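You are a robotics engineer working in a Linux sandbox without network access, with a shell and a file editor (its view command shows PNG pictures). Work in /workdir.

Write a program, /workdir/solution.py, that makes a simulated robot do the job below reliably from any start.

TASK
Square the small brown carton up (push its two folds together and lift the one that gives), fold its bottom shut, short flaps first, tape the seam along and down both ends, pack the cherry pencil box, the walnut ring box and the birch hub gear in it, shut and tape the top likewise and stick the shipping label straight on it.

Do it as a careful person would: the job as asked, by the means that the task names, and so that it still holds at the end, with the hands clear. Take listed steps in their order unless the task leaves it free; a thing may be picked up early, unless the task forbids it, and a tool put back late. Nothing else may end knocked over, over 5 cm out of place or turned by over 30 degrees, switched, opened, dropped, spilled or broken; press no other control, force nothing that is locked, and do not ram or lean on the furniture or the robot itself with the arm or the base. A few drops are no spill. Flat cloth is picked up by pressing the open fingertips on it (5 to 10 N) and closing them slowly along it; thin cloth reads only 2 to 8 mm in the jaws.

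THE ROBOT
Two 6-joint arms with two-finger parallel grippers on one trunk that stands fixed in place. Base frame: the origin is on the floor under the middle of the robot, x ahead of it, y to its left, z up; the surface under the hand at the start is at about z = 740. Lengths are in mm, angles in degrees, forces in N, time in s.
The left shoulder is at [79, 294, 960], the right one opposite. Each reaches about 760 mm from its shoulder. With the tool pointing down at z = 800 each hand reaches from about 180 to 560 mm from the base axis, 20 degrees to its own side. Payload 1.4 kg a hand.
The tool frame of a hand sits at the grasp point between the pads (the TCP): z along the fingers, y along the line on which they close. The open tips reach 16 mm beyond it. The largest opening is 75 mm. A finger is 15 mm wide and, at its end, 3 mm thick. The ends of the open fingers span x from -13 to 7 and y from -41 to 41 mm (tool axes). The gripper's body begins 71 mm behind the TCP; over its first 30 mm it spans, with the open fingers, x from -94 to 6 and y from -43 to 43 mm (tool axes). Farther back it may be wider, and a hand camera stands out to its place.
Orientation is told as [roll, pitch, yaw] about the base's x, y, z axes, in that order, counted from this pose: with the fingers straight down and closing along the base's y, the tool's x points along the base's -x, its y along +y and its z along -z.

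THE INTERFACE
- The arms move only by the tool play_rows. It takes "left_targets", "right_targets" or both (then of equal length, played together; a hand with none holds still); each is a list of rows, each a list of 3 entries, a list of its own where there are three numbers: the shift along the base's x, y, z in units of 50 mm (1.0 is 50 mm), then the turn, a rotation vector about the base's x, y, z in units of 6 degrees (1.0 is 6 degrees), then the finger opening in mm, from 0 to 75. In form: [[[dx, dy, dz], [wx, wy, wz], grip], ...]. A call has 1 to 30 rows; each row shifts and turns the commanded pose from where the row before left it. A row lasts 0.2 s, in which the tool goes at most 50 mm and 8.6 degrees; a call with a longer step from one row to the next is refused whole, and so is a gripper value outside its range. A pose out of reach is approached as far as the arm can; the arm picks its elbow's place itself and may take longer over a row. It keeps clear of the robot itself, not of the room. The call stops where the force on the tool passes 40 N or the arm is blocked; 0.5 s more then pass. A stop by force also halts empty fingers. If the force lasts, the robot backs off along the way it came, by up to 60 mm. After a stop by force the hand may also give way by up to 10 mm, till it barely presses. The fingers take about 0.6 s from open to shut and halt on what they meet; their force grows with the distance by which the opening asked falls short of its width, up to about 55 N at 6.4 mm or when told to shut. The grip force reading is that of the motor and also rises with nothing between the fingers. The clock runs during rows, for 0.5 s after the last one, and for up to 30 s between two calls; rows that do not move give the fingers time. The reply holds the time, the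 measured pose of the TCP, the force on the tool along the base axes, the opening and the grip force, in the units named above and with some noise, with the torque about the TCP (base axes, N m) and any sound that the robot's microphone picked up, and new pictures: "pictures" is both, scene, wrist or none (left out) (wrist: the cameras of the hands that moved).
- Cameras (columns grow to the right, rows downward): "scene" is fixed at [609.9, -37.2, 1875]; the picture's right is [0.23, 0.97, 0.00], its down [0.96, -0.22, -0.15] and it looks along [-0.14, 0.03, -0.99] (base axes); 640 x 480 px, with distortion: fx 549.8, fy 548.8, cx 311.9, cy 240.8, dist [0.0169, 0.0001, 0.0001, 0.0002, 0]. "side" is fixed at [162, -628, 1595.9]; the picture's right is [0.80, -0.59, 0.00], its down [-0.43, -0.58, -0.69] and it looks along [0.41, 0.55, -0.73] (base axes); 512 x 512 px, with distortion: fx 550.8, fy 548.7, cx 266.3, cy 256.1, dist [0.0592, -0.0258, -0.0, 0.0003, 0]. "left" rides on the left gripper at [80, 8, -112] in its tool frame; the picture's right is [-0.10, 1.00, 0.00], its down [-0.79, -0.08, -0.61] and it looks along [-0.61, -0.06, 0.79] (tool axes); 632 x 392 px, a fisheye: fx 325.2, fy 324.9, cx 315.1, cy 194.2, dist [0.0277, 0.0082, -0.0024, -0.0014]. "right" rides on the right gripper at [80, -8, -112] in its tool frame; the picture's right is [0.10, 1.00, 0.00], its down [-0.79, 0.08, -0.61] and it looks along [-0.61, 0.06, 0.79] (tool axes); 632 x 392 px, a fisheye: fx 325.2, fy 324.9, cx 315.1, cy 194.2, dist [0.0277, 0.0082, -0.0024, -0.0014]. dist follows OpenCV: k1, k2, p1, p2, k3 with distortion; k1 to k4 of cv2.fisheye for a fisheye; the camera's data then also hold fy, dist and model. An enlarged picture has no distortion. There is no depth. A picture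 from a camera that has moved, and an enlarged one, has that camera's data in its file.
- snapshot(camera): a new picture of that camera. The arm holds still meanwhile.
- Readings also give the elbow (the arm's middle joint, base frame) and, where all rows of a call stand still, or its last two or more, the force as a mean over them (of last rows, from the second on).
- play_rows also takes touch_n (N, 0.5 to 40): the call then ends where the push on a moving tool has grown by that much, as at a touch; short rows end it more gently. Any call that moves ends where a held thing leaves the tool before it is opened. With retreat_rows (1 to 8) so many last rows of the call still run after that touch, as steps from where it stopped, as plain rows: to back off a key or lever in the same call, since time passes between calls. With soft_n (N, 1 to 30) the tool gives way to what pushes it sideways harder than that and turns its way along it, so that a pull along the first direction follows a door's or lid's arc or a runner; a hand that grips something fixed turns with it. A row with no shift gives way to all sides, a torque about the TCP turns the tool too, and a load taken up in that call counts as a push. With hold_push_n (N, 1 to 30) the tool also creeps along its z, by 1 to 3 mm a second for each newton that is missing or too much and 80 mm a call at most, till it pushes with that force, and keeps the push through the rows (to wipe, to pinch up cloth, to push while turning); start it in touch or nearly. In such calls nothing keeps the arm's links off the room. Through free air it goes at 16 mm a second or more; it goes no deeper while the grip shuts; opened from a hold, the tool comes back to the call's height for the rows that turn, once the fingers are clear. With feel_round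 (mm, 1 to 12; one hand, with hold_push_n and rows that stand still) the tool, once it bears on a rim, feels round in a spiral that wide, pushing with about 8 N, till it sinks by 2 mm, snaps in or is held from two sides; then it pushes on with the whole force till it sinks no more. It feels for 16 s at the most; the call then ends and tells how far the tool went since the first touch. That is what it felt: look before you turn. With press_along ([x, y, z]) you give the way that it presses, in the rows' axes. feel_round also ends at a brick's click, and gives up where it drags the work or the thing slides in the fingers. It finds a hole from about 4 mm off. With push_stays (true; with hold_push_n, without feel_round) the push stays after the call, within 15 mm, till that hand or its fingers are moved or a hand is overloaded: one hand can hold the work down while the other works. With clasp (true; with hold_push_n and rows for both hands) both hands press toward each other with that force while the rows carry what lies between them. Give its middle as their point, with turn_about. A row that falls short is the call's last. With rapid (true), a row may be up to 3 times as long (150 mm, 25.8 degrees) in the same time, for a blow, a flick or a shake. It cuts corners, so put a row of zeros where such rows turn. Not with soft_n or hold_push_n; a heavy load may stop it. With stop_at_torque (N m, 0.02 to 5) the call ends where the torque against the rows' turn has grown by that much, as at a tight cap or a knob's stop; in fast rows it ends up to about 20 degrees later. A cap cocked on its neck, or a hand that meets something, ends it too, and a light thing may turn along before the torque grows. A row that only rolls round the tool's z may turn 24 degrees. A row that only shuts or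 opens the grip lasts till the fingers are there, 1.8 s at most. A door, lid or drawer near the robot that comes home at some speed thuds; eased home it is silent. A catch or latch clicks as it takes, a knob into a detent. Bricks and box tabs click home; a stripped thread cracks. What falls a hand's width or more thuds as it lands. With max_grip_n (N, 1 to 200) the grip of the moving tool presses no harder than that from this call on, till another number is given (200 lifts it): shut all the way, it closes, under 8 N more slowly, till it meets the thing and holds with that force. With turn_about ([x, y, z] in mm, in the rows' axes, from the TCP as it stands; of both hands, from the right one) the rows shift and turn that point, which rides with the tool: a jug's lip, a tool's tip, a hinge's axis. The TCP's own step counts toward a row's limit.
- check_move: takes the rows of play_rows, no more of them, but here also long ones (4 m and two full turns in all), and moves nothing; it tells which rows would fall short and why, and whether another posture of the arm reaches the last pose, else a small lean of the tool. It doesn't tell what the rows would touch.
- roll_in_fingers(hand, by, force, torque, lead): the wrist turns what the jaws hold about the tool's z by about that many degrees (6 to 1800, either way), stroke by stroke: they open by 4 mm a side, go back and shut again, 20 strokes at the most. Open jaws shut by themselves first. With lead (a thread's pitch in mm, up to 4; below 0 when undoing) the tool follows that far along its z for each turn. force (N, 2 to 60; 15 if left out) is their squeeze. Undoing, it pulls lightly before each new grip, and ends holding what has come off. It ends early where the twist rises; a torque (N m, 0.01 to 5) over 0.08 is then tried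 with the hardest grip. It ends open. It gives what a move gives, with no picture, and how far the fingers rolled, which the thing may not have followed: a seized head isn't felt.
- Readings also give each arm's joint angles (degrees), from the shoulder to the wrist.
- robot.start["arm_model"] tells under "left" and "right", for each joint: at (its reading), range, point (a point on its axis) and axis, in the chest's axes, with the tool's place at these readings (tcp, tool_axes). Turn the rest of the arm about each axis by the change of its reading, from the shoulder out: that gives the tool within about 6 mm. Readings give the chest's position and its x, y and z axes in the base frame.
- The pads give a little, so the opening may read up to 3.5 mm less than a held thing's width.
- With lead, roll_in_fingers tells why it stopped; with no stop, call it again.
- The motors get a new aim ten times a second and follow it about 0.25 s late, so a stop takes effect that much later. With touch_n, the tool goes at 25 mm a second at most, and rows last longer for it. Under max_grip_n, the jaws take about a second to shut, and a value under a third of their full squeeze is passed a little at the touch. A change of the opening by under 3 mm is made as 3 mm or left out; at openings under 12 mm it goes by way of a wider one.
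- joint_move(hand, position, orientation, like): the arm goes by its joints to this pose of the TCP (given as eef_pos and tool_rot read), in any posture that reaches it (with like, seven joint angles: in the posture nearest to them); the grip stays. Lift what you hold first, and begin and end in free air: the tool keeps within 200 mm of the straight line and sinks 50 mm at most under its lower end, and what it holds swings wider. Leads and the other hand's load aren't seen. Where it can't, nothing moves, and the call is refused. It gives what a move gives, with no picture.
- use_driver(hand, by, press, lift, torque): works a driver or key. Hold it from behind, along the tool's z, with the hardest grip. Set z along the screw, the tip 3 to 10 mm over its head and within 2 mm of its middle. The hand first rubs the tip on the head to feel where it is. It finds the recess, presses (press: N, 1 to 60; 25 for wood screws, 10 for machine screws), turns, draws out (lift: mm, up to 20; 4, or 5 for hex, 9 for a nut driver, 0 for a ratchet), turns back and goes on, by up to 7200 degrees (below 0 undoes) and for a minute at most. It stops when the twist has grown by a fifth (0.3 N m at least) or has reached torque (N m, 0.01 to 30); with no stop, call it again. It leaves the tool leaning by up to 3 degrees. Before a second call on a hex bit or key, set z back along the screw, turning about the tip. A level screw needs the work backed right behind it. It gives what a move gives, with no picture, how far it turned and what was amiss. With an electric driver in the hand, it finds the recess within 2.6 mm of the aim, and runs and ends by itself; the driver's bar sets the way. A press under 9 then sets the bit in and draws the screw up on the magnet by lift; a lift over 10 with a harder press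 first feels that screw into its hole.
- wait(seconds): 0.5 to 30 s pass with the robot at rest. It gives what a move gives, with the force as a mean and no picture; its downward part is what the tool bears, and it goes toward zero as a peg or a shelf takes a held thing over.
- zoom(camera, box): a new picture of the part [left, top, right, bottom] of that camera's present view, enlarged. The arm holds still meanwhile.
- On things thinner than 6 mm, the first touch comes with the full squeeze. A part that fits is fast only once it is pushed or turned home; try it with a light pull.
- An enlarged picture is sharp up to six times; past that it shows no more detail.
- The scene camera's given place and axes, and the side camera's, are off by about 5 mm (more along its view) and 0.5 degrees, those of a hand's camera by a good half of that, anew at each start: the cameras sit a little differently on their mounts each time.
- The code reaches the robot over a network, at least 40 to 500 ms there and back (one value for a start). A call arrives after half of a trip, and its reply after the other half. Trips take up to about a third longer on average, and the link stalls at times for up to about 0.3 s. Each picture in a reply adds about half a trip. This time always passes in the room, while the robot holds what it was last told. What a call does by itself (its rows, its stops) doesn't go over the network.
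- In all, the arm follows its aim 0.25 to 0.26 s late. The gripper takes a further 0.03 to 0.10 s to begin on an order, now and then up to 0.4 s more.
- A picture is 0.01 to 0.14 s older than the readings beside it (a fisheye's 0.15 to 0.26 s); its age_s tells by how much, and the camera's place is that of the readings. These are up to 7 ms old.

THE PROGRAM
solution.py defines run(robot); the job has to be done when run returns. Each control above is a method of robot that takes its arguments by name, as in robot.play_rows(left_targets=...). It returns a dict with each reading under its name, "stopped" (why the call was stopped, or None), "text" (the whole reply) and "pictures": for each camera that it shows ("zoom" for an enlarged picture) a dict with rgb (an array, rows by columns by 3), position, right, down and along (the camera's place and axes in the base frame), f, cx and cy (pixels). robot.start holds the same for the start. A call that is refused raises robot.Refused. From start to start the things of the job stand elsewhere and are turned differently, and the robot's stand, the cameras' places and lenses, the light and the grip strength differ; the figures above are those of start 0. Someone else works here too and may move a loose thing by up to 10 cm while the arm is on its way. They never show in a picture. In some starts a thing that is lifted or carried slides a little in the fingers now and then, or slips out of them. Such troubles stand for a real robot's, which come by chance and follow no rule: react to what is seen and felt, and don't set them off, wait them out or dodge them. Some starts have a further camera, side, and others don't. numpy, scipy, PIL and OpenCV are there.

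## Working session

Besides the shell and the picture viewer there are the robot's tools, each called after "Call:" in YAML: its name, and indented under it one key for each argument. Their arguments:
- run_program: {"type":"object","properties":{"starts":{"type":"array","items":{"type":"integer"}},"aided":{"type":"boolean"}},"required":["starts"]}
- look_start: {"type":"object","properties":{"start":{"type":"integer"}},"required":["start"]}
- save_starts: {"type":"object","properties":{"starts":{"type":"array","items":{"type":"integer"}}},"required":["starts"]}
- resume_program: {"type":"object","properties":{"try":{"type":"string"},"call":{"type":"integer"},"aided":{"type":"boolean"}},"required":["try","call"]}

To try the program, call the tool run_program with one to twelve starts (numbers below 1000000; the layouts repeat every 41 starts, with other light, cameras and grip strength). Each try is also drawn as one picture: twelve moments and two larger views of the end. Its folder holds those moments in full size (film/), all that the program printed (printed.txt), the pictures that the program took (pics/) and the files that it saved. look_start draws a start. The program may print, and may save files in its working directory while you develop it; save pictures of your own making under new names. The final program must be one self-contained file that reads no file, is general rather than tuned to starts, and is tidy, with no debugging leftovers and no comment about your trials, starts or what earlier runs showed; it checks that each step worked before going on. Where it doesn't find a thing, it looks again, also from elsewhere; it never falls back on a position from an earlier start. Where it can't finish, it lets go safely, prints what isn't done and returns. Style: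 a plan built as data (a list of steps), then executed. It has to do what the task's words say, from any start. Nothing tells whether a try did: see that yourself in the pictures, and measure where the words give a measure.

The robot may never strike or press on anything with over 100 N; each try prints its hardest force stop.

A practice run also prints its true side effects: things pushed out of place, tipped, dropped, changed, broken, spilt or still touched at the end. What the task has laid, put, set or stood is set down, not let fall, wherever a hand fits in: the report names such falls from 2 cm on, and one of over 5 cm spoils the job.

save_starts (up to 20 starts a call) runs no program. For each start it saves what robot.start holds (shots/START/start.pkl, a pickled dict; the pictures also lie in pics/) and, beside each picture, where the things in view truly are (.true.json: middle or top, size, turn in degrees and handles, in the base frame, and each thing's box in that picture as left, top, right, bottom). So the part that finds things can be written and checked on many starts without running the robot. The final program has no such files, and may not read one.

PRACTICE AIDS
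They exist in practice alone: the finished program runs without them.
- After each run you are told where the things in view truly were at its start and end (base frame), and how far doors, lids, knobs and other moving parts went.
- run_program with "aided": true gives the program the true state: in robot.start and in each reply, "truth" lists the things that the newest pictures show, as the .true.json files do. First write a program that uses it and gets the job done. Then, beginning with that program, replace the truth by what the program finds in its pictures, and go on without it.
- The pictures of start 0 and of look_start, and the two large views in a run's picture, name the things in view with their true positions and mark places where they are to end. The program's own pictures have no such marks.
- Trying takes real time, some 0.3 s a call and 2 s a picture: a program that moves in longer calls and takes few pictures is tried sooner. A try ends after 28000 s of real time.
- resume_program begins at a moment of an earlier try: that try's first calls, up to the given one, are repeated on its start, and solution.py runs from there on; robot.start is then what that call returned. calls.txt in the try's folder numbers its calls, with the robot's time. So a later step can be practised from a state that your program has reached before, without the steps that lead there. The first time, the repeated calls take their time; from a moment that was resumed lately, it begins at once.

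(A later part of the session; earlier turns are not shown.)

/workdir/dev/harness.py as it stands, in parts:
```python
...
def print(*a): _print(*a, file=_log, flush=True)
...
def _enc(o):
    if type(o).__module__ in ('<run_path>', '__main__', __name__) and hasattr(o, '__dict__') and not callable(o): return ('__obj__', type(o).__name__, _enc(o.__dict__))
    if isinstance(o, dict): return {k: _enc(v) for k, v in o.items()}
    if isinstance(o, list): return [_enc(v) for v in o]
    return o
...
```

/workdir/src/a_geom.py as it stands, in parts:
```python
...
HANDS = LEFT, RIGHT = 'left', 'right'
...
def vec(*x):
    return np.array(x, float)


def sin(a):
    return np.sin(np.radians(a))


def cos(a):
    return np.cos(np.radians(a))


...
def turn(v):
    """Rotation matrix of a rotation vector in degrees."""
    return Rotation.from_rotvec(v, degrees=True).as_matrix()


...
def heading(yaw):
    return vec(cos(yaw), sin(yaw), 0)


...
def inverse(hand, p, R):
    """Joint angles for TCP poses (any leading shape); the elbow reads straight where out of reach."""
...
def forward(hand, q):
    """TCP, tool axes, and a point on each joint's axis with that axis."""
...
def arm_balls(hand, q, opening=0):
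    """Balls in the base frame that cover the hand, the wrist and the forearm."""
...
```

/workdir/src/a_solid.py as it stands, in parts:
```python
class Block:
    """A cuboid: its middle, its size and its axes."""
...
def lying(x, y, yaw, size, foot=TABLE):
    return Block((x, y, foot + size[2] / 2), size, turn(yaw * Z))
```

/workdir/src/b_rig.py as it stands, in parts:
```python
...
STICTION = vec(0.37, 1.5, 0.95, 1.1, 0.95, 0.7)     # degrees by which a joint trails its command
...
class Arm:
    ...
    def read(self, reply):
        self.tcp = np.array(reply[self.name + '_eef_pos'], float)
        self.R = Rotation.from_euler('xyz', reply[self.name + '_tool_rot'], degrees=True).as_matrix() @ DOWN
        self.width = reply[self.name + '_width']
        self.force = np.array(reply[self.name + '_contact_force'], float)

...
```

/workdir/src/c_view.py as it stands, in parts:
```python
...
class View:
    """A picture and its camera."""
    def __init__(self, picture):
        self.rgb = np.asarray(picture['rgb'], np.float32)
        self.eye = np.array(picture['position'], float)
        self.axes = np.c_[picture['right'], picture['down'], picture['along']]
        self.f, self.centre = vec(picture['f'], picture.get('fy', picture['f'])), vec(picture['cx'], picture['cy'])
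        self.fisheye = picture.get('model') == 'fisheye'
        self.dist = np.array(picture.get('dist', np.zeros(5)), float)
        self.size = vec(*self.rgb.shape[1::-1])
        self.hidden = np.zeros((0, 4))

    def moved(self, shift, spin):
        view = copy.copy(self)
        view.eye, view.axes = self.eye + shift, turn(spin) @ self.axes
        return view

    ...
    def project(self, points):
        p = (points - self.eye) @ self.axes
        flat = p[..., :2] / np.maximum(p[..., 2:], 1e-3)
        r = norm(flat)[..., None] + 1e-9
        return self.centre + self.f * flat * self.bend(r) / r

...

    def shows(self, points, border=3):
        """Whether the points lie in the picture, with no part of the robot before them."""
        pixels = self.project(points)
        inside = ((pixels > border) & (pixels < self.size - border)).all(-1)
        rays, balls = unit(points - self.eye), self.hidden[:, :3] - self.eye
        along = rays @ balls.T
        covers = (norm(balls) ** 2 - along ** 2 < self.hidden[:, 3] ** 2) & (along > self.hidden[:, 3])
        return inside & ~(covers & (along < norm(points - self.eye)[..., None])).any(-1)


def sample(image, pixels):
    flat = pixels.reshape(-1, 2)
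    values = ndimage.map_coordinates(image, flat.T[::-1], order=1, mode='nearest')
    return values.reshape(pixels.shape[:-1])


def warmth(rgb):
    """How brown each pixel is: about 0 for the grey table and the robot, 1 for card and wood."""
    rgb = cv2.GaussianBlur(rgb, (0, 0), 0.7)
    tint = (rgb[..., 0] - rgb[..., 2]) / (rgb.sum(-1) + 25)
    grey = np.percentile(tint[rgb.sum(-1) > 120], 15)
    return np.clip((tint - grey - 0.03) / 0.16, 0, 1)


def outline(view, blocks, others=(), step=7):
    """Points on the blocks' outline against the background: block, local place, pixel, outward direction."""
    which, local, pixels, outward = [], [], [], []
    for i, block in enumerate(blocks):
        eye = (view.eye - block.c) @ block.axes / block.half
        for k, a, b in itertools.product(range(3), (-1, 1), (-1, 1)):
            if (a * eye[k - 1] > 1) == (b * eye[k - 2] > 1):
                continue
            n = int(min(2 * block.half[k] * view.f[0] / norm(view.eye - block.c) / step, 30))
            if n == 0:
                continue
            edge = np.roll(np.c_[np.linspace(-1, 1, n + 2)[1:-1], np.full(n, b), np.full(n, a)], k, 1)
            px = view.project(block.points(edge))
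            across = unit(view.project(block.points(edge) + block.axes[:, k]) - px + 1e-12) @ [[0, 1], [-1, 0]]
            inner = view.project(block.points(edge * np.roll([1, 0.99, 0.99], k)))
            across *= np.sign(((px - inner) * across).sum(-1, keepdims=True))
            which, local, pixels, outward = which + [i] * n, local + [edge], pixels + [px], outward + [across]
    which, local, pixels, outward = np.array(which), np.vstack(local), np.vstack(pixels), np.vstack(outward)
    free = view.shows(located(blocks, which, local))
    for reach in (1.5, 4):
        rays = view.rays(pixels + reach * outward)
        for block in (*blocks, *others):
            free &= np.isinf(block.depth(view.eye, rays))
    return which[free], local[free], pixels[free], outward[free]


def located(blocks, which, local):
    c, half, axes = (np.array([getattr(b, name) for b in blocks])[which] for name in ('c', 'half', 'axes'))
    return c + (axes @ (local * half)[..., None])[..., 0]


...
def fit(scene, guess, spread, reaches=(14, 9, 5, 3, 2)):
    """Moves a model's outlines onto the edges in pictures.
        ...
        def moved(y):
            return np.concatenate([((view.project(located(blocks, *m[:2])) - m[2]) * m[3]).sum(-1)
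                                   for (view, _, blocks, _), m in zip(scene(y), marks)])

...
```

Call:
run_program:
  starts: [22,36,39,21]
  aided: true

```text
start 22: the program ran to its end; ended at 136 s after 72 calls; force stops 0; side effects: none; picture: runs/045_start22/film.png
truly, at the start (base frame, mm): small brown carton middle [445.0, 52.0, 742.0], turned -90.0 degrees; cherry pencil box middle [417.0, 385.0, 757.0], turned -13.0 degrees; small brown carton inside top [400.0, 52.0, 818.0], turned -90.0 degrees; walnut ring box middle [461.0, 268.0, 760.0], turned 17.0 degrees; birch hub gear middle [591.0, 228.0, 754.0], turned -50.0 degrees; shipping label middle [590.0, -333.0, 815.0], turned -90.0 degrees; small brown carton back bottom flap middle [356.0, -98.0, 751.0], turned to 0.0 degrees (shut 90.0, open 0.0); small brown carton right bottom flap middle [360.0, -133.0, 744.0], turned to -0.0 degrees (shut 90.0, open 0.0); small brown carton front bottom flap middle [356.0, 52.0, 742.0], turned to 0.0 degrees (shut 90.0, open 0.0); small brown carton back wall middle [445.0, -98.0, 751.0], turned to 178.0 degrees (shut 90.0, open 0.0); small brown carton left bottom flap middle [360.0, 87.0, 748.0], turned to 0.0 degrees (shut 90.0, open 0.0); small brown carton right wall middle [445.0, -133.0, 744.0], turned to 2.0 degrees (shut 90.0, open 0.0); small brown carton left wall middle [445.0, 87.0, 748.0], turned to 2.0 degrees (shut 90.0, open 0.0); small brown carton back top flap middle [534.0, -98.0, 751.0], turned to 0.0 degrees (shut 90.0, open 0.0); small brown carton right top flap middle [530.0, -133.0, 744.0], turned to -0.0 degrees (shut 90.0, open 0.0); small brown carton front top flap middle [534.0, 52.0, 742.0],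 turned to 0.0 degrees (shut 90.0, open 0.0)
truly, at the end (base frame, mm): cherry pencil box middle [417.0, 385.0, 757.0], turned -13.0 degrees; small brown carton inside top [400.0, 52.0, 818.0], turned -90.0 degrees; walnut ring box middle [461.0, 268.0, 760.0], turned 17.0 degrees; birch hub gear middle [591.0, 228.0, 754.0], turned -50.0 degrees; shipping label middle [590.0, -333.0, 815.0], turned -90.0 degrees; red tape gun middle [439.0, -449.0, 769.0], turned 10.0 degrees; label feeder middle [616.0, -333.0, 777.0], turned -90.0 degrees
truly, parts that move: small brown carton back bottom flap turns from 90 (shut) to 0 (open) degrees: 0 at the start, 0 to 0 on the way, 0 at the end; small brown carton right bottom flap turns from 90 (shut) to 0 (open) degrees: -0 at the start, -0 to -0 on the way, -0 at the end; small brown carton front bottom flap turns from 90 (shut) to 0 (open) degrees: 0 at the start, 0 to 0 on the way, 0 at the end; small brown carton back wall turns from 90 (shut) to 0 (open) degrees: 178 at the start, 178 to 178 on the way, 178 at the end; small brown carton left bottom flap turns from 90 (shut) to 0 (open) degrees: 0 at the start, 0 to 0 on the way, 0 at the end; small brown carton right wall turns from 90 (shut) to 0 (open) degrees: 2 at the start, 2 to 2 on the way, 2 at the end; small brown carton left wall turns from 90 (shut) to 0 (open) degrees: 2 at the start, 2 to 2 on the way, 2 at the end; small brown carton back top flap turns from 90 (shut) to 0 (open) degrees: 0 at the start, 0 to 0 on the way, 0 at the end

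start 36: the program ran to its end; ended at 120 s after 70 calls; force stops 0; side effects: none; picture: runs/045_start36/film.png
truly, at the start (base frame, mm): small brown carton middle [430.0, -96.0, 742.0], turned -81.0 degrees; cherry pencil box middle [645.0, 235.0, 757.0], turned -148.0 degrees; small brown carton inside top [386.0, -103.0, 818.0], turned -81.0 degrees; walnut ring box middle [501.0, 92.0, 760.0], turned -78.0 degrees; birch hub gear middle [361.0, 263.0, 754.0], turned -3.0 degrees; shipping label middle [698.0, -463.0, 815.0], turned -70.0 degrees; small brown carton back bottom flap middle [366.0, -258.0, 751.0], turned to 0.0 degrees (shut 90.0, open 0.0); small brown carton front bottom flap middle [343.0, -109.0, 742.0], turned to 0.0 degrees (shut 90.0, open 0.0); small brown carton left bottom flap middle [341.0, -74.0, 748.0], turned to 0.0 degrees (shut 90.0, open 0.0); small brown carton back wall middle [453.0, -244.0, 751.0], turned to 178.0 degrees (shut 90.0, open 0.0); small brown carton right bottom flap middle [375.0, -292.0, 744.0], turned to -0.0 degrees (shut 90.0, open 0.0); small brown carton left wall middle [425.0, -61.0, 748.0], turned to 2.0 degrees (shut 90.0, open 0.0); small brown carton right wall middle [459.0, -279.0, 744.0], turned to 2.0 degrees (shut 90.0, open 0.0); small brown carton back top flap middle [541.0, -230.0, 751.0], turned to 0.0 degrees (shut 90.0, open 0.0); small brown carton front top flap middle [518.0, -82.0, 742.0], turned to 0.0 degrees (shut 90.0, open 0.0); small brown carton left top flap middle [509.0, -48.0, 748.0], turned to 0.0 degrees (shut 90.0, open 0.0)
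truly, at the end (base frame, mm): small brown carton middle [430.0, -96.0, 742.0], turned -81.0 degrees; cherry pencil box middle [645.0, 235.0, 757.0], turned -148.0 degrees; small brown carton inside top [386.0, -103.0, 818.0], turned -81.0 degrees; walnut ring box middle [501.0, 92.0, 760.0], turned -78.0 degrees; birch hub gear middle [361.0, 263.0, 754.0], turned -3.0 degrees; shipping label middle [698.0, -463.0, 815.0], turned -70.0 degrees; small brown carton right bottom flap middle [375.0, -292.0, 744.0], turned to -0.0 degrees (shut 90.0, open 0.0); small brown carton back bottom flap middle [366.0, -258.0, 751.0], turned to 0.0 degrees (shut 90.0, open 0.0); red tape gun middle [483.0, -561.0, 769.0], turned 8.0 degrees; small brown carton right wall middle [459.0, -279.0, 744.0], turned to 2.0 degrees (shut 90.0, open 0.0); small brown carton back wall middle [453.0, -244.0, 751.0], turned to 178.0 degrees (shut 90.0, open 0.0); small brown carton right top flap middle [543.0, -266.0, 744.0], turned to -0.0 degrees (shut 90.0, open 0.0); small brown carton back top flap middle [541.0, -230.0, 751.0], turned to 0.0 degrees (shut 90.0, open 0.0)
truly, parts that move: small brown carton back bottom flap turns from 90 (shut) to 0 (open) degrees: 0 at the start, 0 to 0 on the way, 0 at the end; small brown carton front bottom flap turns from 90 (shut) to 0 (open) degrees: 0 at the start, 0 to 0 on the way, 0 at the end; small brown carton left bottom flap turns from 90 (shut) to 0 (open) degrees: 0 at the start, 0 to 0 on the way, 0 at the end; small brown carton back wall turns from 90 (shut) to 0 (open) degrees: 178 at the start, 178 to 178 on the way, 178 at the end; small brown carton right bottom flap turns from 90 (shut) to 0 (open) degrees: -0 at the start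, -0 to -0 on the way, -0 at the end; small brown carton left wall turns from 90 (shut) to 0 (open) degrees: 2 at the start, 2 to 2 on the way, 2 at the end; small brown carton right wall turns from 90 (shut) to 0 (open) degrees: 2 at the start, 2 to 2 on the way, 2 at the end; small brown carton back top flap turns from 90 (shut) to 0 (open) degrees: 0 at the start, 0 to 0 on the way, 0 at the end

start 39: the program ran to its end; ended at 123 s after 71 calls; force stops 0; side effects: none; picture: runs/045_start39/film.png
truly, at the start (base frame, mm): small brown carton middle [460.0, -104.0, 742.0], turned -99.0 degrees; cherry pencil box middle [638.0, 187.0, 757.0], turned -101.0 degrees; small brown carton inside top [416.0, -96.0, 818.0], turned -99.0 degrees; walnut ring box middle [470.0, 175.0, 760.0], turned -179.0 degrees; birch hub gear middle [385.0, 106.0, 754.0], turned -161.0 degrees; shipping label middle [772.0, -398.0, 815.0], turned -107.0 degrees; small brown carton back bottom flap middle [348.0, -237.0, 751.0], turned to 0.0 degrees (shut 90.0, open 0.0); small brown carton right bottom flap middle [346.0, -272.0, 744.0], turned to -0.0 degrees (shut 90.0, open 0.0); small brown carton back wall middle [436.0, -251.0, 751.0], turned to 178.0 degrees (shut 90.0, open 0.0); small brown carton front bottom flap middle [373.0, -89.0, 742.0], turned to 0.0 degrees (shut 90.0, open 0.0); small brown carton right wall middle [430.0, -286.0, 744.0], turned to 2.0 degrees (shut 90.0, open 0.0); small brown carton left bottom flap middle [382.0, -55.0, 748.0], turned to 0.0 degrees (shut 90.0, open 0.0); small brown carton left wall middle [466.0, -69.0, 748.0], turned to 2.0 degrees (shut 90.0, open 0.0); small brown carton back top flap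 middle [523.0, -266.0, 751.0], turned to 0.0 degrees (shut 90.0, open 0.0); small brown carton right top flap middle [514.0, -300.0, 744.0], turned to -0.0 degrees (shut 90.0, open 0.0); small brown carton front top flap middle [548.0, -118.0, 742.0], turned to 0.0 degrees (shut 90.0, open 0.0)
truly, at the end (base frame, mm): cherry pencil box middle [638.0, 187.0, 757.0], turned -101.0 degrees; small brown carton inside top [416.0, -96.0, 818.0], turned -99.0 degrees; walnut ring box middle [470.0, 175.0, 760.0], turned -179.0 degrees; birch hub gear middle [385.0, 106.0, 754.0], turned -161.0 degrees; shipping label middle [772.0, -398.0, 815.0], turned -107.0 degrees; small brown carton right bottom flap middle [346.0, -272.0, 744.0], turned to -0.0 degrees (shut 90.0, open 0.0); small brown carton right wall middle [430.0, -286.0, 744.0], turned to 2.0 degrees (shut 90.0, open 0.0); small brown carton back bottom flap middle [348.0, -237.0, 751.0], turned to 0.0 degrees (shut 90.0, open 0.0); small brown carton back wall middle [436.0, -251.0, 751.0], turned to 178.0 degrees (shut 90.0, open 0.0); red tape gun middle [526.0, -580.0, 769.0], turned 10.0 degrees; small brown carton right top flap middle [514.0, -300.0, 744.0], turned to -0.0 degrees (shut 90.0, open 0.0); small brown carton back top flap middle [523.0, -266.0, 751.0], turned to 0.0 degrees (shut 90.0, open 0.0)
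truly, parts that move: small brown carton back bottom flap turns from 90 (shut) to 0 (open) degrees: 0 at the start, 0 to 0 on the way, 0 at the end; small brown carton right bottom flap turns from 90 (shut) to 0 (open) degrees: -0 at the start, -0 to -0 on the way, -0 at the end; small brown carton back wall turns from 90 (shut) to 0 (open) degrees: 178 at the start, 178 to 178 on the way, 178 at the end; small brown carton front bottom flap turns from 90 (shut) to 0 (open) degrees: 0 at the start, 0 to 0 on the way, 0 at the end; small brown carton right wall turns from 90 (shut) to 0 (open) degrees: 2 at the start, 2 to 2 on the way, 2 at the end; small brown carton left bottom flap turns from 90 (shut) to 0 (open) degrees: 0 at the start, 0 to 0 on the way, 0 at the end; small brown carton left wall turns from 90 (shut) to 0 (open) degrees: 2 at the start, 2 to 2 on the way, 2 at the end; small brown carton back top flap turns from 90 (shut) to 0 (open) degrees: 0 at the start, 0 to 0 on the way, 0 at the end

start 21: the program ran to its end; ended at 124 s after 70 calls; force stops 0; side effects: none; picture: runs/045_start21/film.png
truly, at the start (base frame, mm): small brown carton middle [343.0, -37.0, 742.0], turned -65.0 degrees; cherry pencil box middle [534.0, 260.0, 757.0], turned -96.0 degrees; small brown carton inside top [302.0, -55.0, 818.0], turned -65.0 degrees; walnut ring box middle [360.0, 180.0, 760.0], turned -51.0 degrees; birch hub gear middle [577.0, 67.0, 754.0], turned 18.0 degrees; shipping label middle [653.0, -371.0, 815.0], turned -72.0 degrees; small brown carton left bottom flap middle [251.0, -41.0, 748.0], turned to 0.0 degrees (shut 90.0, open 0.0); small brown carton front bottom flap middle [262.0, -74.0, 742.0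], turned to 0.0 degrees (shut 90.0, open 0.0); small brown carton left wall middle [328.0, -5.0, 748.0], turned to 2.0 degrees (shut 90.0, open 0.0); small brown carton back bottom flap middle [325.0, -210.0, 751.0], turned to 0.0 degrees (shut 90.0, open 0.0); small brown carton back wall middle [406.0, -172.0, 751.0], turned to 178.0 degrees (shut 90.0, open 0.0); small brown carton right bottom flap middle [344.0, -240.0, 744.0], turned to -0.0 degrees (shut 90.0, open 0.0); small brown carton left top flap middle [405.0, 31.0, 748.0], turned to 0.0 degrees (shut 90.0, open 0.0); small brown carton front top flap middle [423.0, 1.0, 742.0], turned to 0.0 degrees (shut 90.0, open 0.0); small brown carton right wall middle [421.0, -204.0, 744.0], turned to 2.0 degrees (shut 90.0, open 0.0); small brown carton back top flap middle [486.0, -135.0, 751.0], turned to 0.0 degrees (shut 90.0, open 0.0)
truly, at the end (base frame, mm): small brown carton middle [343.0, -37.0, 742.0], turned -65.0 degrees; cherry pencil box middle [534.0, 260.0, 757.0], turned -96.0 degrees; small brown carton inside top [302.0, -55.0, 818.0], turned -65.0 degrees; walnut ring box middle [360.0, 180.0, 760.0], turned -51.0 degrees; birch hub gear middle [577.0, 67.0, 754.0], turned 18.0 degrees; shipping label middle [653.0, -371.0, 815.0], turned -72.0 degrees; red tape gun middle [417.0, -455.0, 769.0], turned -16.0 degrees; small brown carton right bottom flap middle [344.0, -240.0, 744.0], turned to -0.0 degrees (shut 90.0, open 0.0); small brown carton back bottom flap middle [325.0, -210.0, 751.0], turned to 0.0 degrees (shut 90.0, open 0.0); small brown carton right wall middle [421.0, -204.0, 744.0], turned to 2.0 degrees (shut 90.0, open 0.0); small brown carton back wall middle [406.0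, -172.0, 751.0], turned to 178.0 degrees (shut 90.0, open 0.0)
truly, parts that move: small brown carton left bottom flap turns from 90 (shut) to 0 (open) degrees: 0 at the start, 0 to 0 on the way, 0 at the end; small brown carton front bottom flap turns from 90 (shut) to 0 (open) degrees: 0 at the start, 0 to 0 on the way, 0 at the end; small brown carton left wall turns from 90 (shut) to 0 (open) degrees: 2 at the start, 2 to 2 on the way, 2 at the end; small brown carton back bottom flap turns from 90 (shut) to 0 (open) degrees: 0 at the start, 0 to 0 on the way, 0 at the end; small brown carton back wall turns from 90 (shut) to 0 (open) degrees: 178 at the start, 178 to 178 on the way, 178 at the end; small brown carton right bottom flap turns from 90 (shut) to 0 (open) degrees: -0 at the start, -0 to -0 on the way, -0 at the end; small brown carton left top flap turns from 90 (shut) to 0 (open) degrees: 0 at the start, 0 to 0 on the way, 0 at the end; small brown carton front top flap turns from 90 (shut) to 0 (open) degrees: 0 at the start, 0 to 0 on the way, 0 at the end
```

```bash
cd /workdir; cat > dev/core.py <<'EOF'
import glob as _g, pickle, sys
for _f in sorted(_g.glob('/workdir/src/[a-z]_*.py')): exec(compile(open(_f).read(),_f,'exec'))
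np.set_printoptions(precision=1,suppress=True,linewidth=220)
def draw(view,blocks,others=(),scale=1,col=(0,255,0),im=None):
    if im is None: im=cv2.resize(view.rgb[:,:,::-1].astype(np.uint8),None,fx=scale,fy=scale,interpolation=cv2.INTER_CUBIC)
    for p in outline(view,blocks,others)[2]: cv2.circle(im,tuple(int(round(((v+.5)*scale-.5)*8)) for v in p),8,col,-1,cv2.LINE_AA,3)
    return im
def montage(ims,cols,fn='/workdir/dev/t.png'):
    h=max(i.shape[0] for i in ims); w=max(i.shape[1] for i in ims); M=np.zeros((h*((len(ims)+cols-1)//cols),w*cols,3),np.uint8)
    for k,i in enumerate(ims): M[k//cols*h:k//cols*h+i.shape[0],k%cols*w:k%cols*w+i.shape[1]]=i
    cv2.imwrite(fn,M)
EOF
cat > dev/cal1.py <<'EOF'
exec(open('/workdir/dev/core.py').read())
out={}; ims=[]
for st in (22,36,39,21):
    data=pickle.load(open(f'/workdir/runs/045_start{st}/cal.pkl','rb')); T=data[0][2]
    x=T['small brown carton']; yaw=x['yaw']; C=np.array(x['centre'])+75*heading(yaw)
    blocks=[lying(C[0],C[1],yaw,(370,253,6))]+[lying(*T[k]['centre'][:2],T[k]['yaw'],T[k]['size']) for k in ('cherry pencil box','walnut ring box') if k in T]
    out[st]=[]
    for h,pic,d in data[1:]:
        v=View(pic); q=inverse(h,d['tcp'],d['R']); v.hidden=arm_balls(h,q,75)[:23]; W=warmth(v.rgb)
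        sc=lambda y:[(v.moved(y[:3],y[3:]),W,blocks,())]
        y,cov,good=fit(sc,np.zeros(6),[12,12,12,4,4,4],(30,20,14,9,5,3,2))
        out[st].append((h,q,y,cov,good,v.eye,d))
        if st==22: print(h[0],q.round(),y,np.sqrt(np.diag(cov)),round(good,2),(np.array(d['q'])[[0,1,3,4,5,6]]).round())
        if st==22 and len(out[st])%4==0: im=draw(v,blocks,col=(0,0,255)); ims.append(draw(v.moved(y[:3],y[3:]),blocks,im=im))
pickle.dump(out,open('/workdir/dev/cal1.pkl','wb')); montage(ims[:6],3)
EOF
time python3 dev/cal1.py
```

```text
l [ 12.   0. 112.  62.  64.  -8.] [ 9.3 -0.1  1.3 -0.4  4.3  1.1] [3.2 2.5 2.9 0.3 0.6 0.3] 0.88 [ 12.   0. 112.  62.  64.  -8.]
l [  4.  28. 122.  38.  13.  19.] [20.   3.1 -3.3 -0.6  3.8  0.3] [2.4 2.  7.6 0.7 0.7 0.3] 0.99 [  4.  28. 122.  38.  13.  19.]
l [24. 41. 70. 69. 46. 51.] [ 6.6 -4.6 -4.2  0.5  1.1  0.8] [7.7 7.2 2.7 0.8 1.3 0.2] 0.72 [24. 41. 70. 69. 46. 51.]
l [64. 23. 96. 44. 89. 93.] [ 16.   13.2 -11.9   4.6   4.7  -0.9] [2.2 6.3 6.6 0.5 0.7 0.5] 0.75 [64. 23. 96. 44. 89. 93.]
l [ 53.  52.  43.  71. 105. 107.] [ 15.9   6.3 -14.6   3.8   4.3  -0.1] [2.9 3.1 3.2 0.5 0.5 0.3] 0.86 [ 53.  52.  43.  71. 105. 107.]
l [ 59.  22. 101.  58. 121.  32.] [15.7 11.5  0.8  3.   4.   1.2] [2.  2.7 2.3 0.2 0.5 0.3] 0.7 [ 59.  22. 101.  58. 121.  32.]
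l [ 40.  34.  72.  75. 102. -29.] [ 2.1  3.8 -3.4  1.4  1.6  1.6] [8.5 3.4 5.3 0.6 1.4 0.4] 0.57 [ 40.  34.  72.  76. 102. -29.]
l [ 59.  49.  48.  79. 129. -87.] [  2.    4.4 -21.3   2.9   1.8   0.8] [7.3 3.3 2.  0.4 1.1 0.2] 0.77 [ 59.  49.  48.  79. 129. -87.]
l [  56.   34.   93.   32.  130. -103.] [  2.    3.  -28.3   4.    1.9  -0.7] [5.9 3.2 1.9 0.4 1.  0.2] 0.72 [  56.   34.   93.   32.  130. -103.]
l [ 58. -12. 116.  55. 123. -56.] [  8.2  -1.9 -11.4   3.8   2.3  -0.6] [6.8 5.1 7.7 0.7 1.1 0.4] 0.61 [ 58. -12. 116.  55. 124. -56.]
l [  63.   -5.  147.   -8.  145. -108.] [  6.3   6.  -12.4   2.5   2.1  -2.9] [8.7 6.2 6.5 0.8 1.2 0.8] 0.5 [  63.   -5.  147.   -8.  145. -108.]
l [  14.  -20.  155.   -5.   87. -108.] [  7.5  -5.2 -18.8   0.6   3.3  -0.5] [4.5 1.6 3.7 0.3 1.1 0.5] 0.64 [  14.  -20.  155.   -5.   87. -108.]
l [   0.    8.  105.   44.   67. -101.] [ 6.8 -5.3 -0.9 -0.8  2.2 -0.4] [3.4 1.3 2.8 0.3 0.8 0.3] 0.88 [   0.    8.  105.   44.   67. -101.]
l [-10.   2. 127.  54.  14.  93.] [ 4.2 -1.4 -3.1 -0.9  0.9  0.6] [8.2 7.5 5.8 0.8 1.2 0.4] 0.66 [-10.   2. 127.  54.  14.  93.]
l [ 48. -17. 149.  13.  79.  99.] [11.8  4.7 -6.2  4.   5.3 -0.3] [2.2 6.  3.  0.6 0.5 0.4] 0.86 [ 48. -17. 149.  13.  79.  99.]
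l [  7.  17. 159. -59.  24.  93.] [22.7  4.5 -2.1  0.7  5.3 -1.1] [2.7 3.7 6.1 0.6 0.6 0.5] 0.95 [  7.  16. 159. -59.  24.  93.]
r [ 23. -14. 125.  61.  80. -18.] [ -8.9 -11.6  -1.5   1.6   1.8  -3.4] [3.4 3.2 7.7 0.6 0.6 0.4] 0.78 [ 23. -14. 125.  61.  80. -18.]
r [ 11.  33.  88.  71.  60. -49.] [-1.9 -9.2 -4.1  0.9  2.  -2.9] [3.6 1.  3.  0.3 0.7 0.3] 0.69 [ 11.  33.  88.  71.  60. -49.]
r [   5.   -7.  127.   41.   75. -100.] [  0.5 -16.7 -10.2   3.    3.3  -2.3] [5.7 1.8 3.9 0.4 0.9 0.3] 0.74 [   5.   -7.  126.   41.   75. -100.]
r [ 26. -20. 159. -10.  90. -91.] [  0.2 -11.9  -2.    1.    3.8  -0. ] [3.6 1.2 5.7 0.5 0.7 0.2] 0.74 [ 26. -20. 159. -10.  90. -91.]
r [ 62.   3. 165. -36. 154. -87.] [ -3.1 -13.7  -3.4   1.7   1.9   0.7] [9.9 3.8 9.2 0.6 1.4 0.5] 0.56 [ 62.   3. 165. -36. 154. -87.]
r [ 62. -17. 146.  24. 130. -38.] [ -3.5 -13.6  -2.9   1.7   0.4  -1.2] [2.2 2.6 5.3 0.5 0.5 0.4] 0.64 [ 62. -17. 146.  24. 130. -38.]
r [ 57.  23. 105.  51. 131.  -6.] [-2.2 -3.1 -0.3  1.8  1.  -2.7] [2.7 5.9 7.2 0.6 0.9 0.6] 0.75 [ 57.  23. 105.  51. 131.  -6.]
r [ 57. -14. 129.  55.  89.  48.] [-4.1 -2.1 -1.9 -0.3  0.8 -2.1] [ 5.4 11.  10.3  0.6  0.8  0.7] 0.52 [ 57. -14. 129.  55.  89.  48.]
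r [ 58. -11. 141.  10. 101. 107.] [-2.9 -0.2  0.2  0.1  2.  -2.2] [2.6 6.  5.7 0.4 0.7 0.6] 0.8 [ 58. -11. 142.  10. 101. 107.]
r [ -3.  12. 112.  46.  25. 106.] [ 0.3 -9.1  4.5  0.9  1.6 -1.3] [8.6 4.9 6.  0.6 1.  0.4] 0.86 [ -3.  12. 112.  46.  25. 106.]
r [ -6. -16. 139.  40.  29.  32.] [-6.3  0.3 -0.8  2.3  2.5 -2.4] [3.5 6.3 9.3 0.5 0.8 0.4] 0.88 [ -6. -16. 139.  40.  29.  32.]
r [23. 38. 76. 71. 52. 44.] [ 4.6 -5.4  4.9  0.6  0.9 -2.6] [4.6 2.9 2.5 0.4 0.8 0.2] 0.78 [23. 38. 76. 71. 52. 44.]
r [ 55.  51.  43.  73.  97. 107.] [-2.4 -7.7  2.7  1.1  2.3 -0.7] [3.9 3.3 3.4 0.5 0.8 0.3] 0.79 [ 54.  51.  43.  73.  97. 107.]
r [  1.  16. 155. -47.  31. 106.] [ 1.1  0.5 -1.9  1.4  4.3 -0.5] [2.9 7.9 4.4 0.6 0.7 0.4] 0.71 [  1.  16. 154. -47.  31. 106.]
r [ 60.  16. 114.  40. 132. -96.] [ -0.  -12.3  -3.6   1.7   0.8  -2.8] [4.3 3.3 2.4 0.4 0.7 0.2] 0.76 [ 60.  16. 114.  40. 132. -96.]
r [ 60.  63.  45.  71. 139. -99.] [ 2.1 -4.4 -8.3  0.8  0.2 -2.1] [3.  2.4 0.9 0.3 0.5 0.2] 0.63 [ 60.  63.  45.  71. 139. -99.]
real	0m6.321s
user	0m6.262s
sys	0m0.153s
```

View /workdir/dev/t.png

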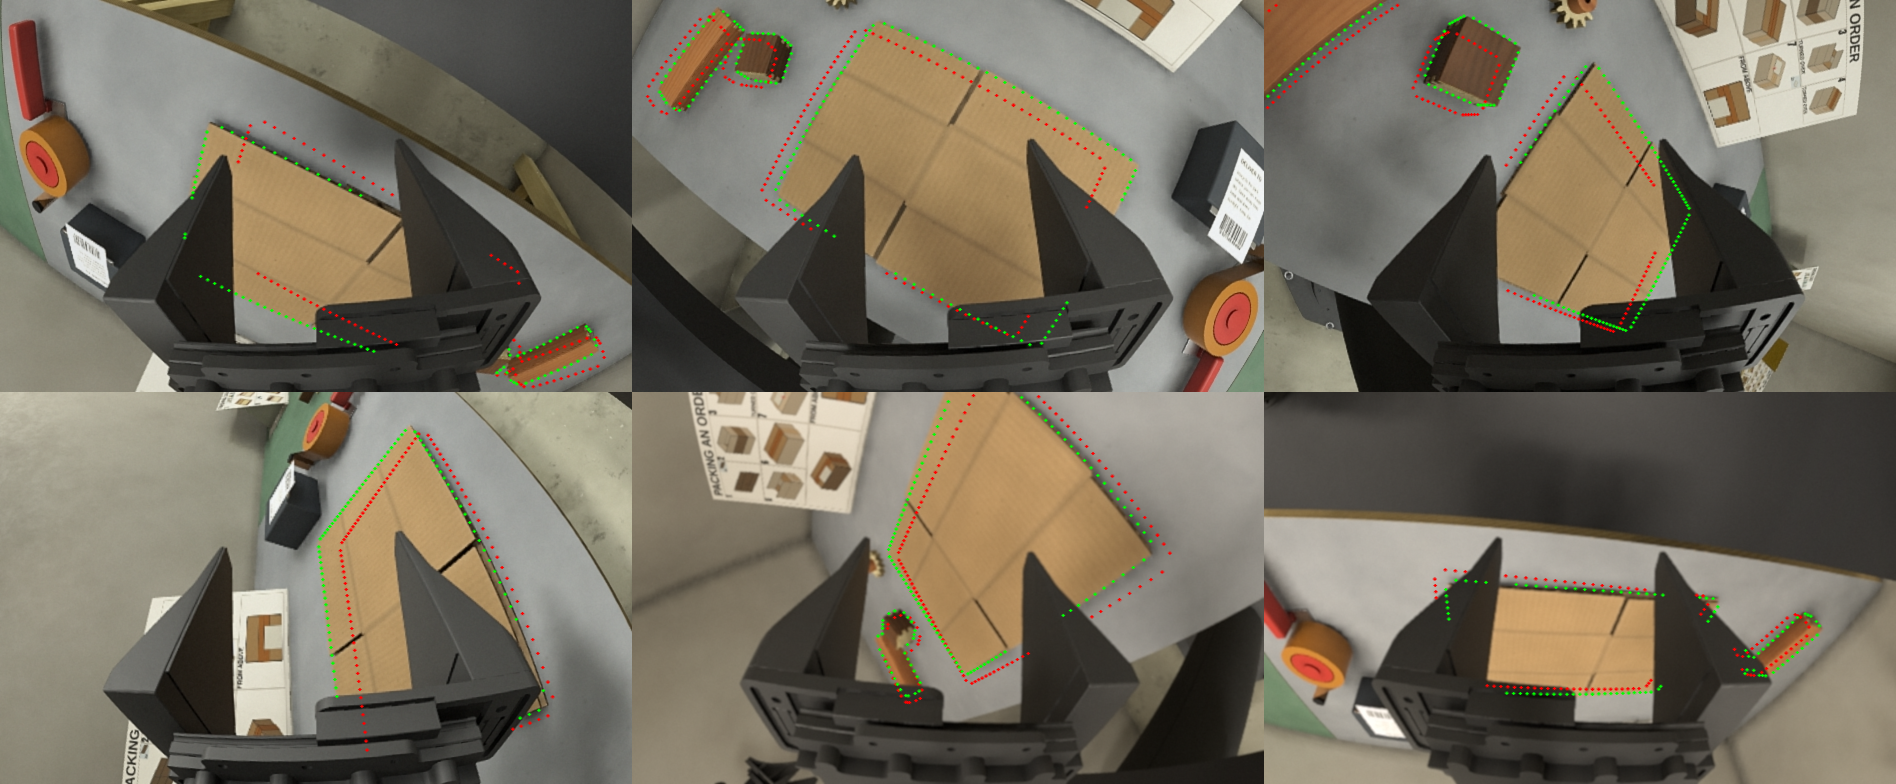

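```bash
cd /workdir; cat > dev/cal2.py <<'EOF'
exec(open('/workdir/dev/core.py').read())
np.set_printoptions(precision=2,suppress=True,linewidth=220)
out=pickle.load(open('/workdir/dev/cal1.pkl','rb'))
def torques(h,q):
    p,R,O,A=forward(h,q); com=p+R@vec(-35,0,-105)
    t=lambda c,n:np.r_[(np.cross(A,c-O)@Z)[:n]*-1,np.zeros(6-n)]/1000
    return t(com,6)*8+t(O[4],4)*4+t(O[3],3)*7+t(O[2],2)*12
def jac(h,q,eye):
    p,R,O,A=forward(h,q); return np.vstack([np.cross(A,eye-O).T*np.pi/180,A.T]),R
keys=[(st,h) for st in out for h in HANDS]
def solve(feat,nf,show=True,perarm=None):
    rows=[];ys=[];n=len(keys); per=12+(nf if perarm is not None else 0); N=nf+per*n
    for st in out:
        for h,q,y,cov,good,eye,d in out[st]:
            if good<0.55: continue
            J,R=jac(h,q,eye); k=nf+per*keys.index((st,h)); M=np.zeros((6,N)); F=J@feat(h,q,d); M[:,:nf]=F; M[:,k:k+6]=J; M[:3,k+6:k+9]=R; M[3:,k+9:k+12]=R
            if perarm is not None: M[:,k+12:k+per]=F
            Wt=np.linalg.inv(np.linalg.cholesky(cov*0.5+np.diag([1,1,1,.03,.03,.03]))); rows.append(Wt@M); ys.append(Wt@y)
    pr=np.r_[np.full(nf,20.),np.tile(np.r_[[2,2,2,2,2,2,2,2,2,.25,.25,.25],[] if perarm is None else perarm],n)]
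    A=np.array(rows); b=np.array(ys); w=np.ones(len(b))
    for it in range(8):
        H=np.einsum('k,kia,kib->ab',w,A,A)+np.diag(pr**-2); x=np.linalg.solve(H,np.einsum('k,kia,ki->a',w,A,b)); r=((A@x-b)**2).sum(1); w=1/(1+r/20)
    print('median chi2',np.median(r).round(1),'n',len(r)); print(' shared',x[:nf].reshape(-1,6),'\n  +-',np.sqrt(np.diag(np.linalg.inv(H)))[:nf].reshape(-1,6))
    if show:
        for i,k in enumerate(keys): print('  ',k,x[nf+per*i:nf+per*(i+1)])
    return x
if __name__=='__main__':
    solve(lambda h,q,d:np.zeros((6,0)),0,False)
    solve(lambda h,q,d:np.diag(torques(h,q)),6)
    solve(lambda h,q,d:np.c_[np.diag(torques(h,q)),np.diag(np.tanh(torques(h,q)/0.1))],12,False)
    solve(lambda h,q,d:np.c_[np.diag(torques(h,q)),np.diag(np.sign(d['lag']))],12,False)
    solve(lambda h,q,d:np.c_[np.diag(torques(h,q)),np.diag(q/100)],12,False)
    print(np.array([torques(h,q) for h,q,*_ in out[22]]).T[:,:16])
EOF
python3 dev/cal2.py
```

```text
median chi2 54.2 n 121
 shared [] 
  +- []
median chi2 40.6 n 121
 shared [[ 0.   -0.03 -0.34  1.79  2.03 -0.1 ]] 
  +- [[20.    0.01  0.04  0.11  0.18  1.37]]
   (22, 'left') [-2.01  2.28 -1.    4.3  -2.03 -1.46 -6.29  0.86  7.5  -0.65  0.39 -0.01]
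   (22, 'right') [-1.03  0.52  1.41  0.39 -1.43  2.03  5.19 -2.42 -2.04 -0.22 -0.2   0.1 ]
   (36, 'left') [-0.24  1.48  0.47  1.18  1.41  0.4  -0.72 -0.42  1.54 -0.12  0.68  0.01]
   (36, 'right') [-0.11  0.38  1.29  1.23  0.88  1.93  1.06  0.12  0.98 -0.01  0.49  0.02]
   (39, 'left') [-1.57  2.88 -0.9   3.29 -1.49 -0.94 -0.08  2.51  0.53 -0.06 -0.38 -0.07]
   (39, 'right') [-1.38 -0.92  4.04 -3.54 -3.12 -0.16  5.22  0.48 -4.77 -0.03 -0.02 -0.03]
   (21, 'left') [ 0.85  1.38  0.38 -0.18  0.74 -3.53  2.08 -4.23 -0.4   0.26  0.01  0.21]
   (21, 'right') [-1.47  0.3   2.49 -1.97 -3.13 -0.65  6.47  1.14 -5.61  0.16  0.05 -0.07]
median chi2 38.6 n 121
 shared [[  0.    -0.03  -0.35   1.81   0.91 -17.75]
 [  0.     1.03   1.12  -0.01   0.38   1.91]] 
  +- [[20.    0.01  0.04  0.15  0.38 17.49]
 [20.    0.73  0.73  0.07  0.11  1.88]]
median chi2 22.4 n 121
 shared [[ 0.    0.05 -0.26  1.2   1.05 -1.06]
 [-0.16 -0.21  0.13 -0.5  -0.61 -0.75]] 
  +- [[20.    0.01  0.03  0.1   0.18  1.28]
 [ 0.03  0.03  0.03  0.04  0.04  0.04]]
median chi2 41.7 n 121
 shared [[ 0.    0.06 -0.16  0.9   0.26 -7.67]
 [ 0.01 -0.77  0.07 -1.41 -1.36 -0.55]] 
  +- [[20.    0.09  0.08  0.23  0.51  1.67]
 [ 0.14  1.08  0.25  0.35  0.34  0.07]]
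[[-0.   -0.   -0.   -0.   -0.   -0.   -0.   -0.   -0.   -0.   -0.   -0.   -0.   -0.   -0.   -0.  ]
 [ 4.87  6.94 10.05  8.21 11.57  7.52  9.25 11.05  9.38  3.45  3.87  2.38  6.41  4.53  2.64  4.74]
 [ 4.81  3.15  4.73  5.06  5.09  4.45  4.71  4.84  4.86  5.21  4.56  5.17  5.29  4.29  5.    2.41]
 [ 0.07 -0.19 -0.04  0.42  0.34 -0.08 -0.08  0.09  0.45  0.42  0.81  1.07  0.56 -0.04  0.79  0.91]
 [ 0.2   0.48  0.38  0.08 -0.06 -0.22 -0.13 -0.36 -0.35 -0.3  -0.31 -0.03  0.11  0.49  0.13  0.21]
 [-0.03 -0.06 -0.03 -0.02 -0.02  0.03  0.01  0.01  0.02  0.04  0.04  0.05  0.03  0.01 -0.04 -0.06]]
```

```bash
cd /workdir; cat > dev/cal3.py <<'EOF'
__name__='x'; exec(open('/workdir/dev/cal2.py').read())
for f in (0.05,0.15,0.3,0.6,1.5):
    print('friction',f); solve(lambda h,q,d:np.c_[np.diag(torques(h,q)),np.diag(np.tanh((torques(h,q)-f*d['lag']/STICTION)/0.08))],12,False)
f=0.3
base=lambda h,q,d:np.c_[np.diag(torques(h,q)*[0,1,1,1,1,0]),np.diag(np.tanh((torques(h,q)-f*d['lag']/STICTION)/0.08)*[1,0,0,1,1,1])]
print('per-arm compliance/play'); solve(base,12,False,[0,.05,.1,.7,.7,0,.1,0,0,.3,.3,.3]+np.full(12,1e-3))
for k in (1,2):
    print('harmonic',k); solve(lambda h,q,d:np.c_[base(h,q,d),np.diag(sin(k*q)),np.diag(cos(k*q))],24,False,np.r_[np.full(12,1e-3),np.full(12,1.)])
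EOF
python3 dev/cal3.py | grep -v "+-" | grep -v "^ \[.*[0-9]\]\]$XX"
```

```text
friction 0.05
median chi2 29.4 n 121
 shared [[  0.    -0.02  -0.35   1.51  -0.12 -15.31]
friction 0.15
median chi2 27.7 n 121
 shared [[ 0.   -0.01 -0.38  1.12 -0.49 -2.71]
 [ 0.11  0.8   1.3   0.42  0.83  0.8 ]] 
friction 0.3
median chi2 25.9 n 121
 shared [[ 0.   -0.02 -0.37  0.91 -0.01 -0.82]
friction 0.6
median chi2 24.8 n 121
 shared [[ 0.   -0.01 -0.3   1.04  1.   -1.  ]
friction 1.5
median chi2 22.8 n 121
 shared [[ 0.   -0.02 -0.24  1.15  0.98 -0.71]
per-arm compliance/play
median chi2 19.0 n 121
 shared [[ 0.   -0.02 -0.29  0.79  0.37  0.  ]
harmonic 1
median chi2 18.0 n 121
 shared [[ 0.   -0.02 -0.09  0.01  0.09  0.  ]
 [ 0.12  0.    0.    0.59  0.72  0.68]
 [-0.23  0.54 -0.04 -0.73 -0.2  -0.12]
 [ 0.03 20.   20.    0.05  0.05  0.04]
 [ 0.41  0.82  0.45  0.43  0.39  0.36]
harmonic 2
median chi2 19.4 n 121
 shared [[ 0.    0.06 -0.18  0.34  0.57  0.  ]
 [ 0.16  0.    0.    0.58  0.75  0.69]
 [-0.03  0.11 -0.21 -0.34 -0.02 -0.03]
 [ 0.03 20.   20.    0.05  0.05  0.04]
 [ 0.37  0.45  0.37  0.38  0.38  0.36]
```

```bash
cd /workdir; python3 - <<'EOF'
s=open('src/c_view.py').read()
s=s.replace("        self.hidden = np.zeros((0, 4))\n","        self.hidden = np.zeros(self.rgb.shape[:2], np.uint8)\n")
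old=s[s.index('    def shows('):s.index('def sample(')]
new='''    def hide(self, points):
        """Marks the part of the picture that these points span as hidden by the robot."""
        if ((points - self.eye) @ self.axes[:, 2] > 5).all():
            hull = cv2.convexHull(np.clip(self.project(points), -5000, 5000).astype(np.int32))
            cv2.fillConvexPoly(self.hidden, hull, 1)
            cv2.polylines(self.hidden, [hull], True, 1, 7)

    def hide_balls(self, balls):
        ring = np.array([heading(a) for a in range(0, 360, 30)]) @ self.axes.T
        for ball in balls:
            self.hide(ball[:3] + ball[3] * ring)

    def shows(self, pixels, border=4):
        inside = ((pixels > border) & (pixels < self.size - border)).all(-1)
        return inside & (sample(self.hidden, pixels) == 0)


def gripper_hulls(opening):
    """Corner points of both fingers and of the gripper's body, in tool axes."""
    finger = np.array([(x, y + opening / 2, z) for z, xs, ys in ((16, (-10, 4), (0, 3)), (-15, (-22, 5), (0, 13)),
                                                                 (-55, (-60, 7), (0, 28)), (-71, (-60, 7), (0, 28)))
                       for x in xs for y in ys])
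    body = np.array([(x, y, z) for x in (-60, 8) for y in (-46, -15, 15, 46) for z in (-66, -110)], float)
    return finger, finger * (1, -1, 1), body


'''
s=s.replace(old,new).replace("free = view.shows(located(blocks, which, local))","free = view.shows(pixels)")
open('src/c_view.py','w').write(s)
s=open('dev/cal1.py').read()
s=s.replace("v.hidden=arm_balls(h,q,75)[:23]; ","[v.hide(d['tcp']+p@d['R'].T) for p in gripper_hulls(75)]; ").replace("if st==22: print","if 0: print")
s=s.replace("im=draw(v,blocks,col=(0,0,255));","im=draw(v,blocks,col=(0,0,255)); im[v.hidden>0,0]=160;")
s=s.replace("blocks=[lying(C[0],C[1],yaw,(370,253,6))]","blocks=[Block((C[0],C[1],745.5),(370,253,7),turn(yaw*Z)@turn(-0.8*Y))]")
open('dev/cal1.py','w').write(s)
EOF
python3 dev/cal1.py; python3 - <<'EOF'
import cv2; im=cv2.imread('/workdir/dev/t.png'); cv2.imwrite('/workdir/dev/t.png',im[:392,632:])
EOF
cat > dev/cal3.py <<'EOF'
__name__='x'; exec(open('/workdir/dev/cal2.py').read())
solve(lambda h,q,d:np.c_[np.diag(torques(h,q)),np.diag(d['lag']/STICTION)],12,True)
base=lambda h,q,d:np.c_[np.diag(torques(h,q)*[0,1,1,1,1,0]),np.diag(d['lag']/STICTION)]
print('+gravity side'); solve(lambda h,q,d:np.c_[base(h,q,d),np.diag(np.tanh(torques(h,q)/0.15)*[0,0,0,1,1,0])],18,False)
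print('per-arm compliance/play'); solve(base,12,False,[0,.05,.1,.7,.7,0,.1,.1,.1,.3,.3,.3]+np.full(12,1e-3))
for k in (1,2):
    print('harmonic',k); solve(lambda h,q,d:np.c_[base(h,q,d),np.diag(sin(k*q)),np.diag(cos(k*q))],24,False,np.r_[np.full(12,1e-3),np.full(12,1.)])
EOF
python3 dev/cal3.py
```

```text
median chi2 18.7 n 126
 shared [[ 0.    0.04 -0.26  1.04  0.83 -1.25]
 [-0.12 -0.19  0.14 -0.48 -0.61 -0.72]] 
  +- [[20.    0.01  0.03  0.1   0.18  1.24]
 [ 0.02  0.03  0.03  0.03  0.03  0.04]]
   (22, 'left') [-1.93  0.63 -0.66  4.51 -2.09 -1.31 -7.37  0.52  9.02 -0.57  0.04 -0.01]
   (22, 'right') [-1.07  0.23  0.71  1.01 -1.45  1.87  4.9  -1.57 -3.82 -0.04 -0.18  0.07]
   (36, 'left') [-0.4   0.52  0.42  1.23  1.2   0.19 -0.72  0.77  0.34 -0.04  0.51 -0.03]
   (36, 'right') [-0.16  0.03 -0.33  2.93  0.94  1.54  1.5  -0.94  2.16  0.01  0.22  0.05]
   (39, 'left') [-1.96  1.74 -0.77  3.64 -2.09 -0.85  0.34  2.77 -0.42 -0.2  -0.54 -0.08]
   (39, 'right') [-1.21 -1.36  3.2  -2.79 -2.83 -0.18  5.07  0.65 -6.22 -0.04  0.08 -0.04]
   (21, 'left') [ 0.31  0.75 -0.03  0.06  0.32 -3.95  2.62 -4.08 -1.21  0.17 -0.12  0.21]
   (21, 'right') [-1.35 -0.24  1.58 -1.16 -2.79 -1.06  6.32  0.98 -5.58  0.15  0.03 -0.07]
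+gravity side
median chi2 18.6 n 126
 shared [[ 0.    0.04 -0.25  1.28  0.59  0.  ]
 [-0.13 -0.19  0.14 -0.49 -0.61 -0.72]
 [ 0.    0.    0.   -0.17  0.08  0.  ]] 
  +- [[20.    0.01  0.03  0.14  0.4  20.  ]
 [ 0.02  0.03  0.03  0.03  0.03  0.04]
 [20.   20.   20.    0.07  0.13 20.  ]]
per-arm compliance/play
median chi2 12.3 n 126
 shared [[ 0.    0.03 -0.22  1.04  0.83  0.  ]
 [-0.12 -0.21  0.16 -0.55 -0.64 -0.78]] 
  +- [[20.    0.02  0.05  0.27  0.31 20.  ]
 [ 0.04  0.05  0.05  0.11  0.11  0.11]]
harmonic 1
median chi2 12.0 n 126
 shared [[ 0.   -0.06 -0.04  0.39  1.15  0.  ]
 [-0.11 -0.22  0.17 -0.45 -0.6  -0.71]
 [-0.33  0.99  0.21 -0.7  -0.28 -0.07]
 [-0.69  0.96  0.21  0.73 -0.09  0.24]] 
  +- [[20.    0.08  0.09  0.22  0.53 20.  ]
 [ 0.03  0.03  0.03  0.04  0.04  0.04]
 [ 0.41  0.8   0.43  0.42  0.38  0.36]
 [ 0.47  0.57  0.39  0.44  0.43  0.36]]
harmonic 2
median chi2 12.6 n 126
 shared [[ 0.    0.01 -0.12  0.69  0.99  0.  ]
 [-0.13 -0.21  0.15 -0.48 -0.58 -0.67]
 [-0.1   0.35 -0.09 -0.25 -0.   -0.09]
 [-0.14  0.11 -0.12  0.38  0.06  0.11]] 
  +- [[20.    0.07  0.07  0.17  0.39 20.  ]
 [ 0.03  0.04  0.04  0.04  0.04  0.04]
 [ 0.37  0.45  0.37  0.37  0.37  0.36]
 [ 0.36  0.4   0.36  0.37  0.36  0.36]]
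```

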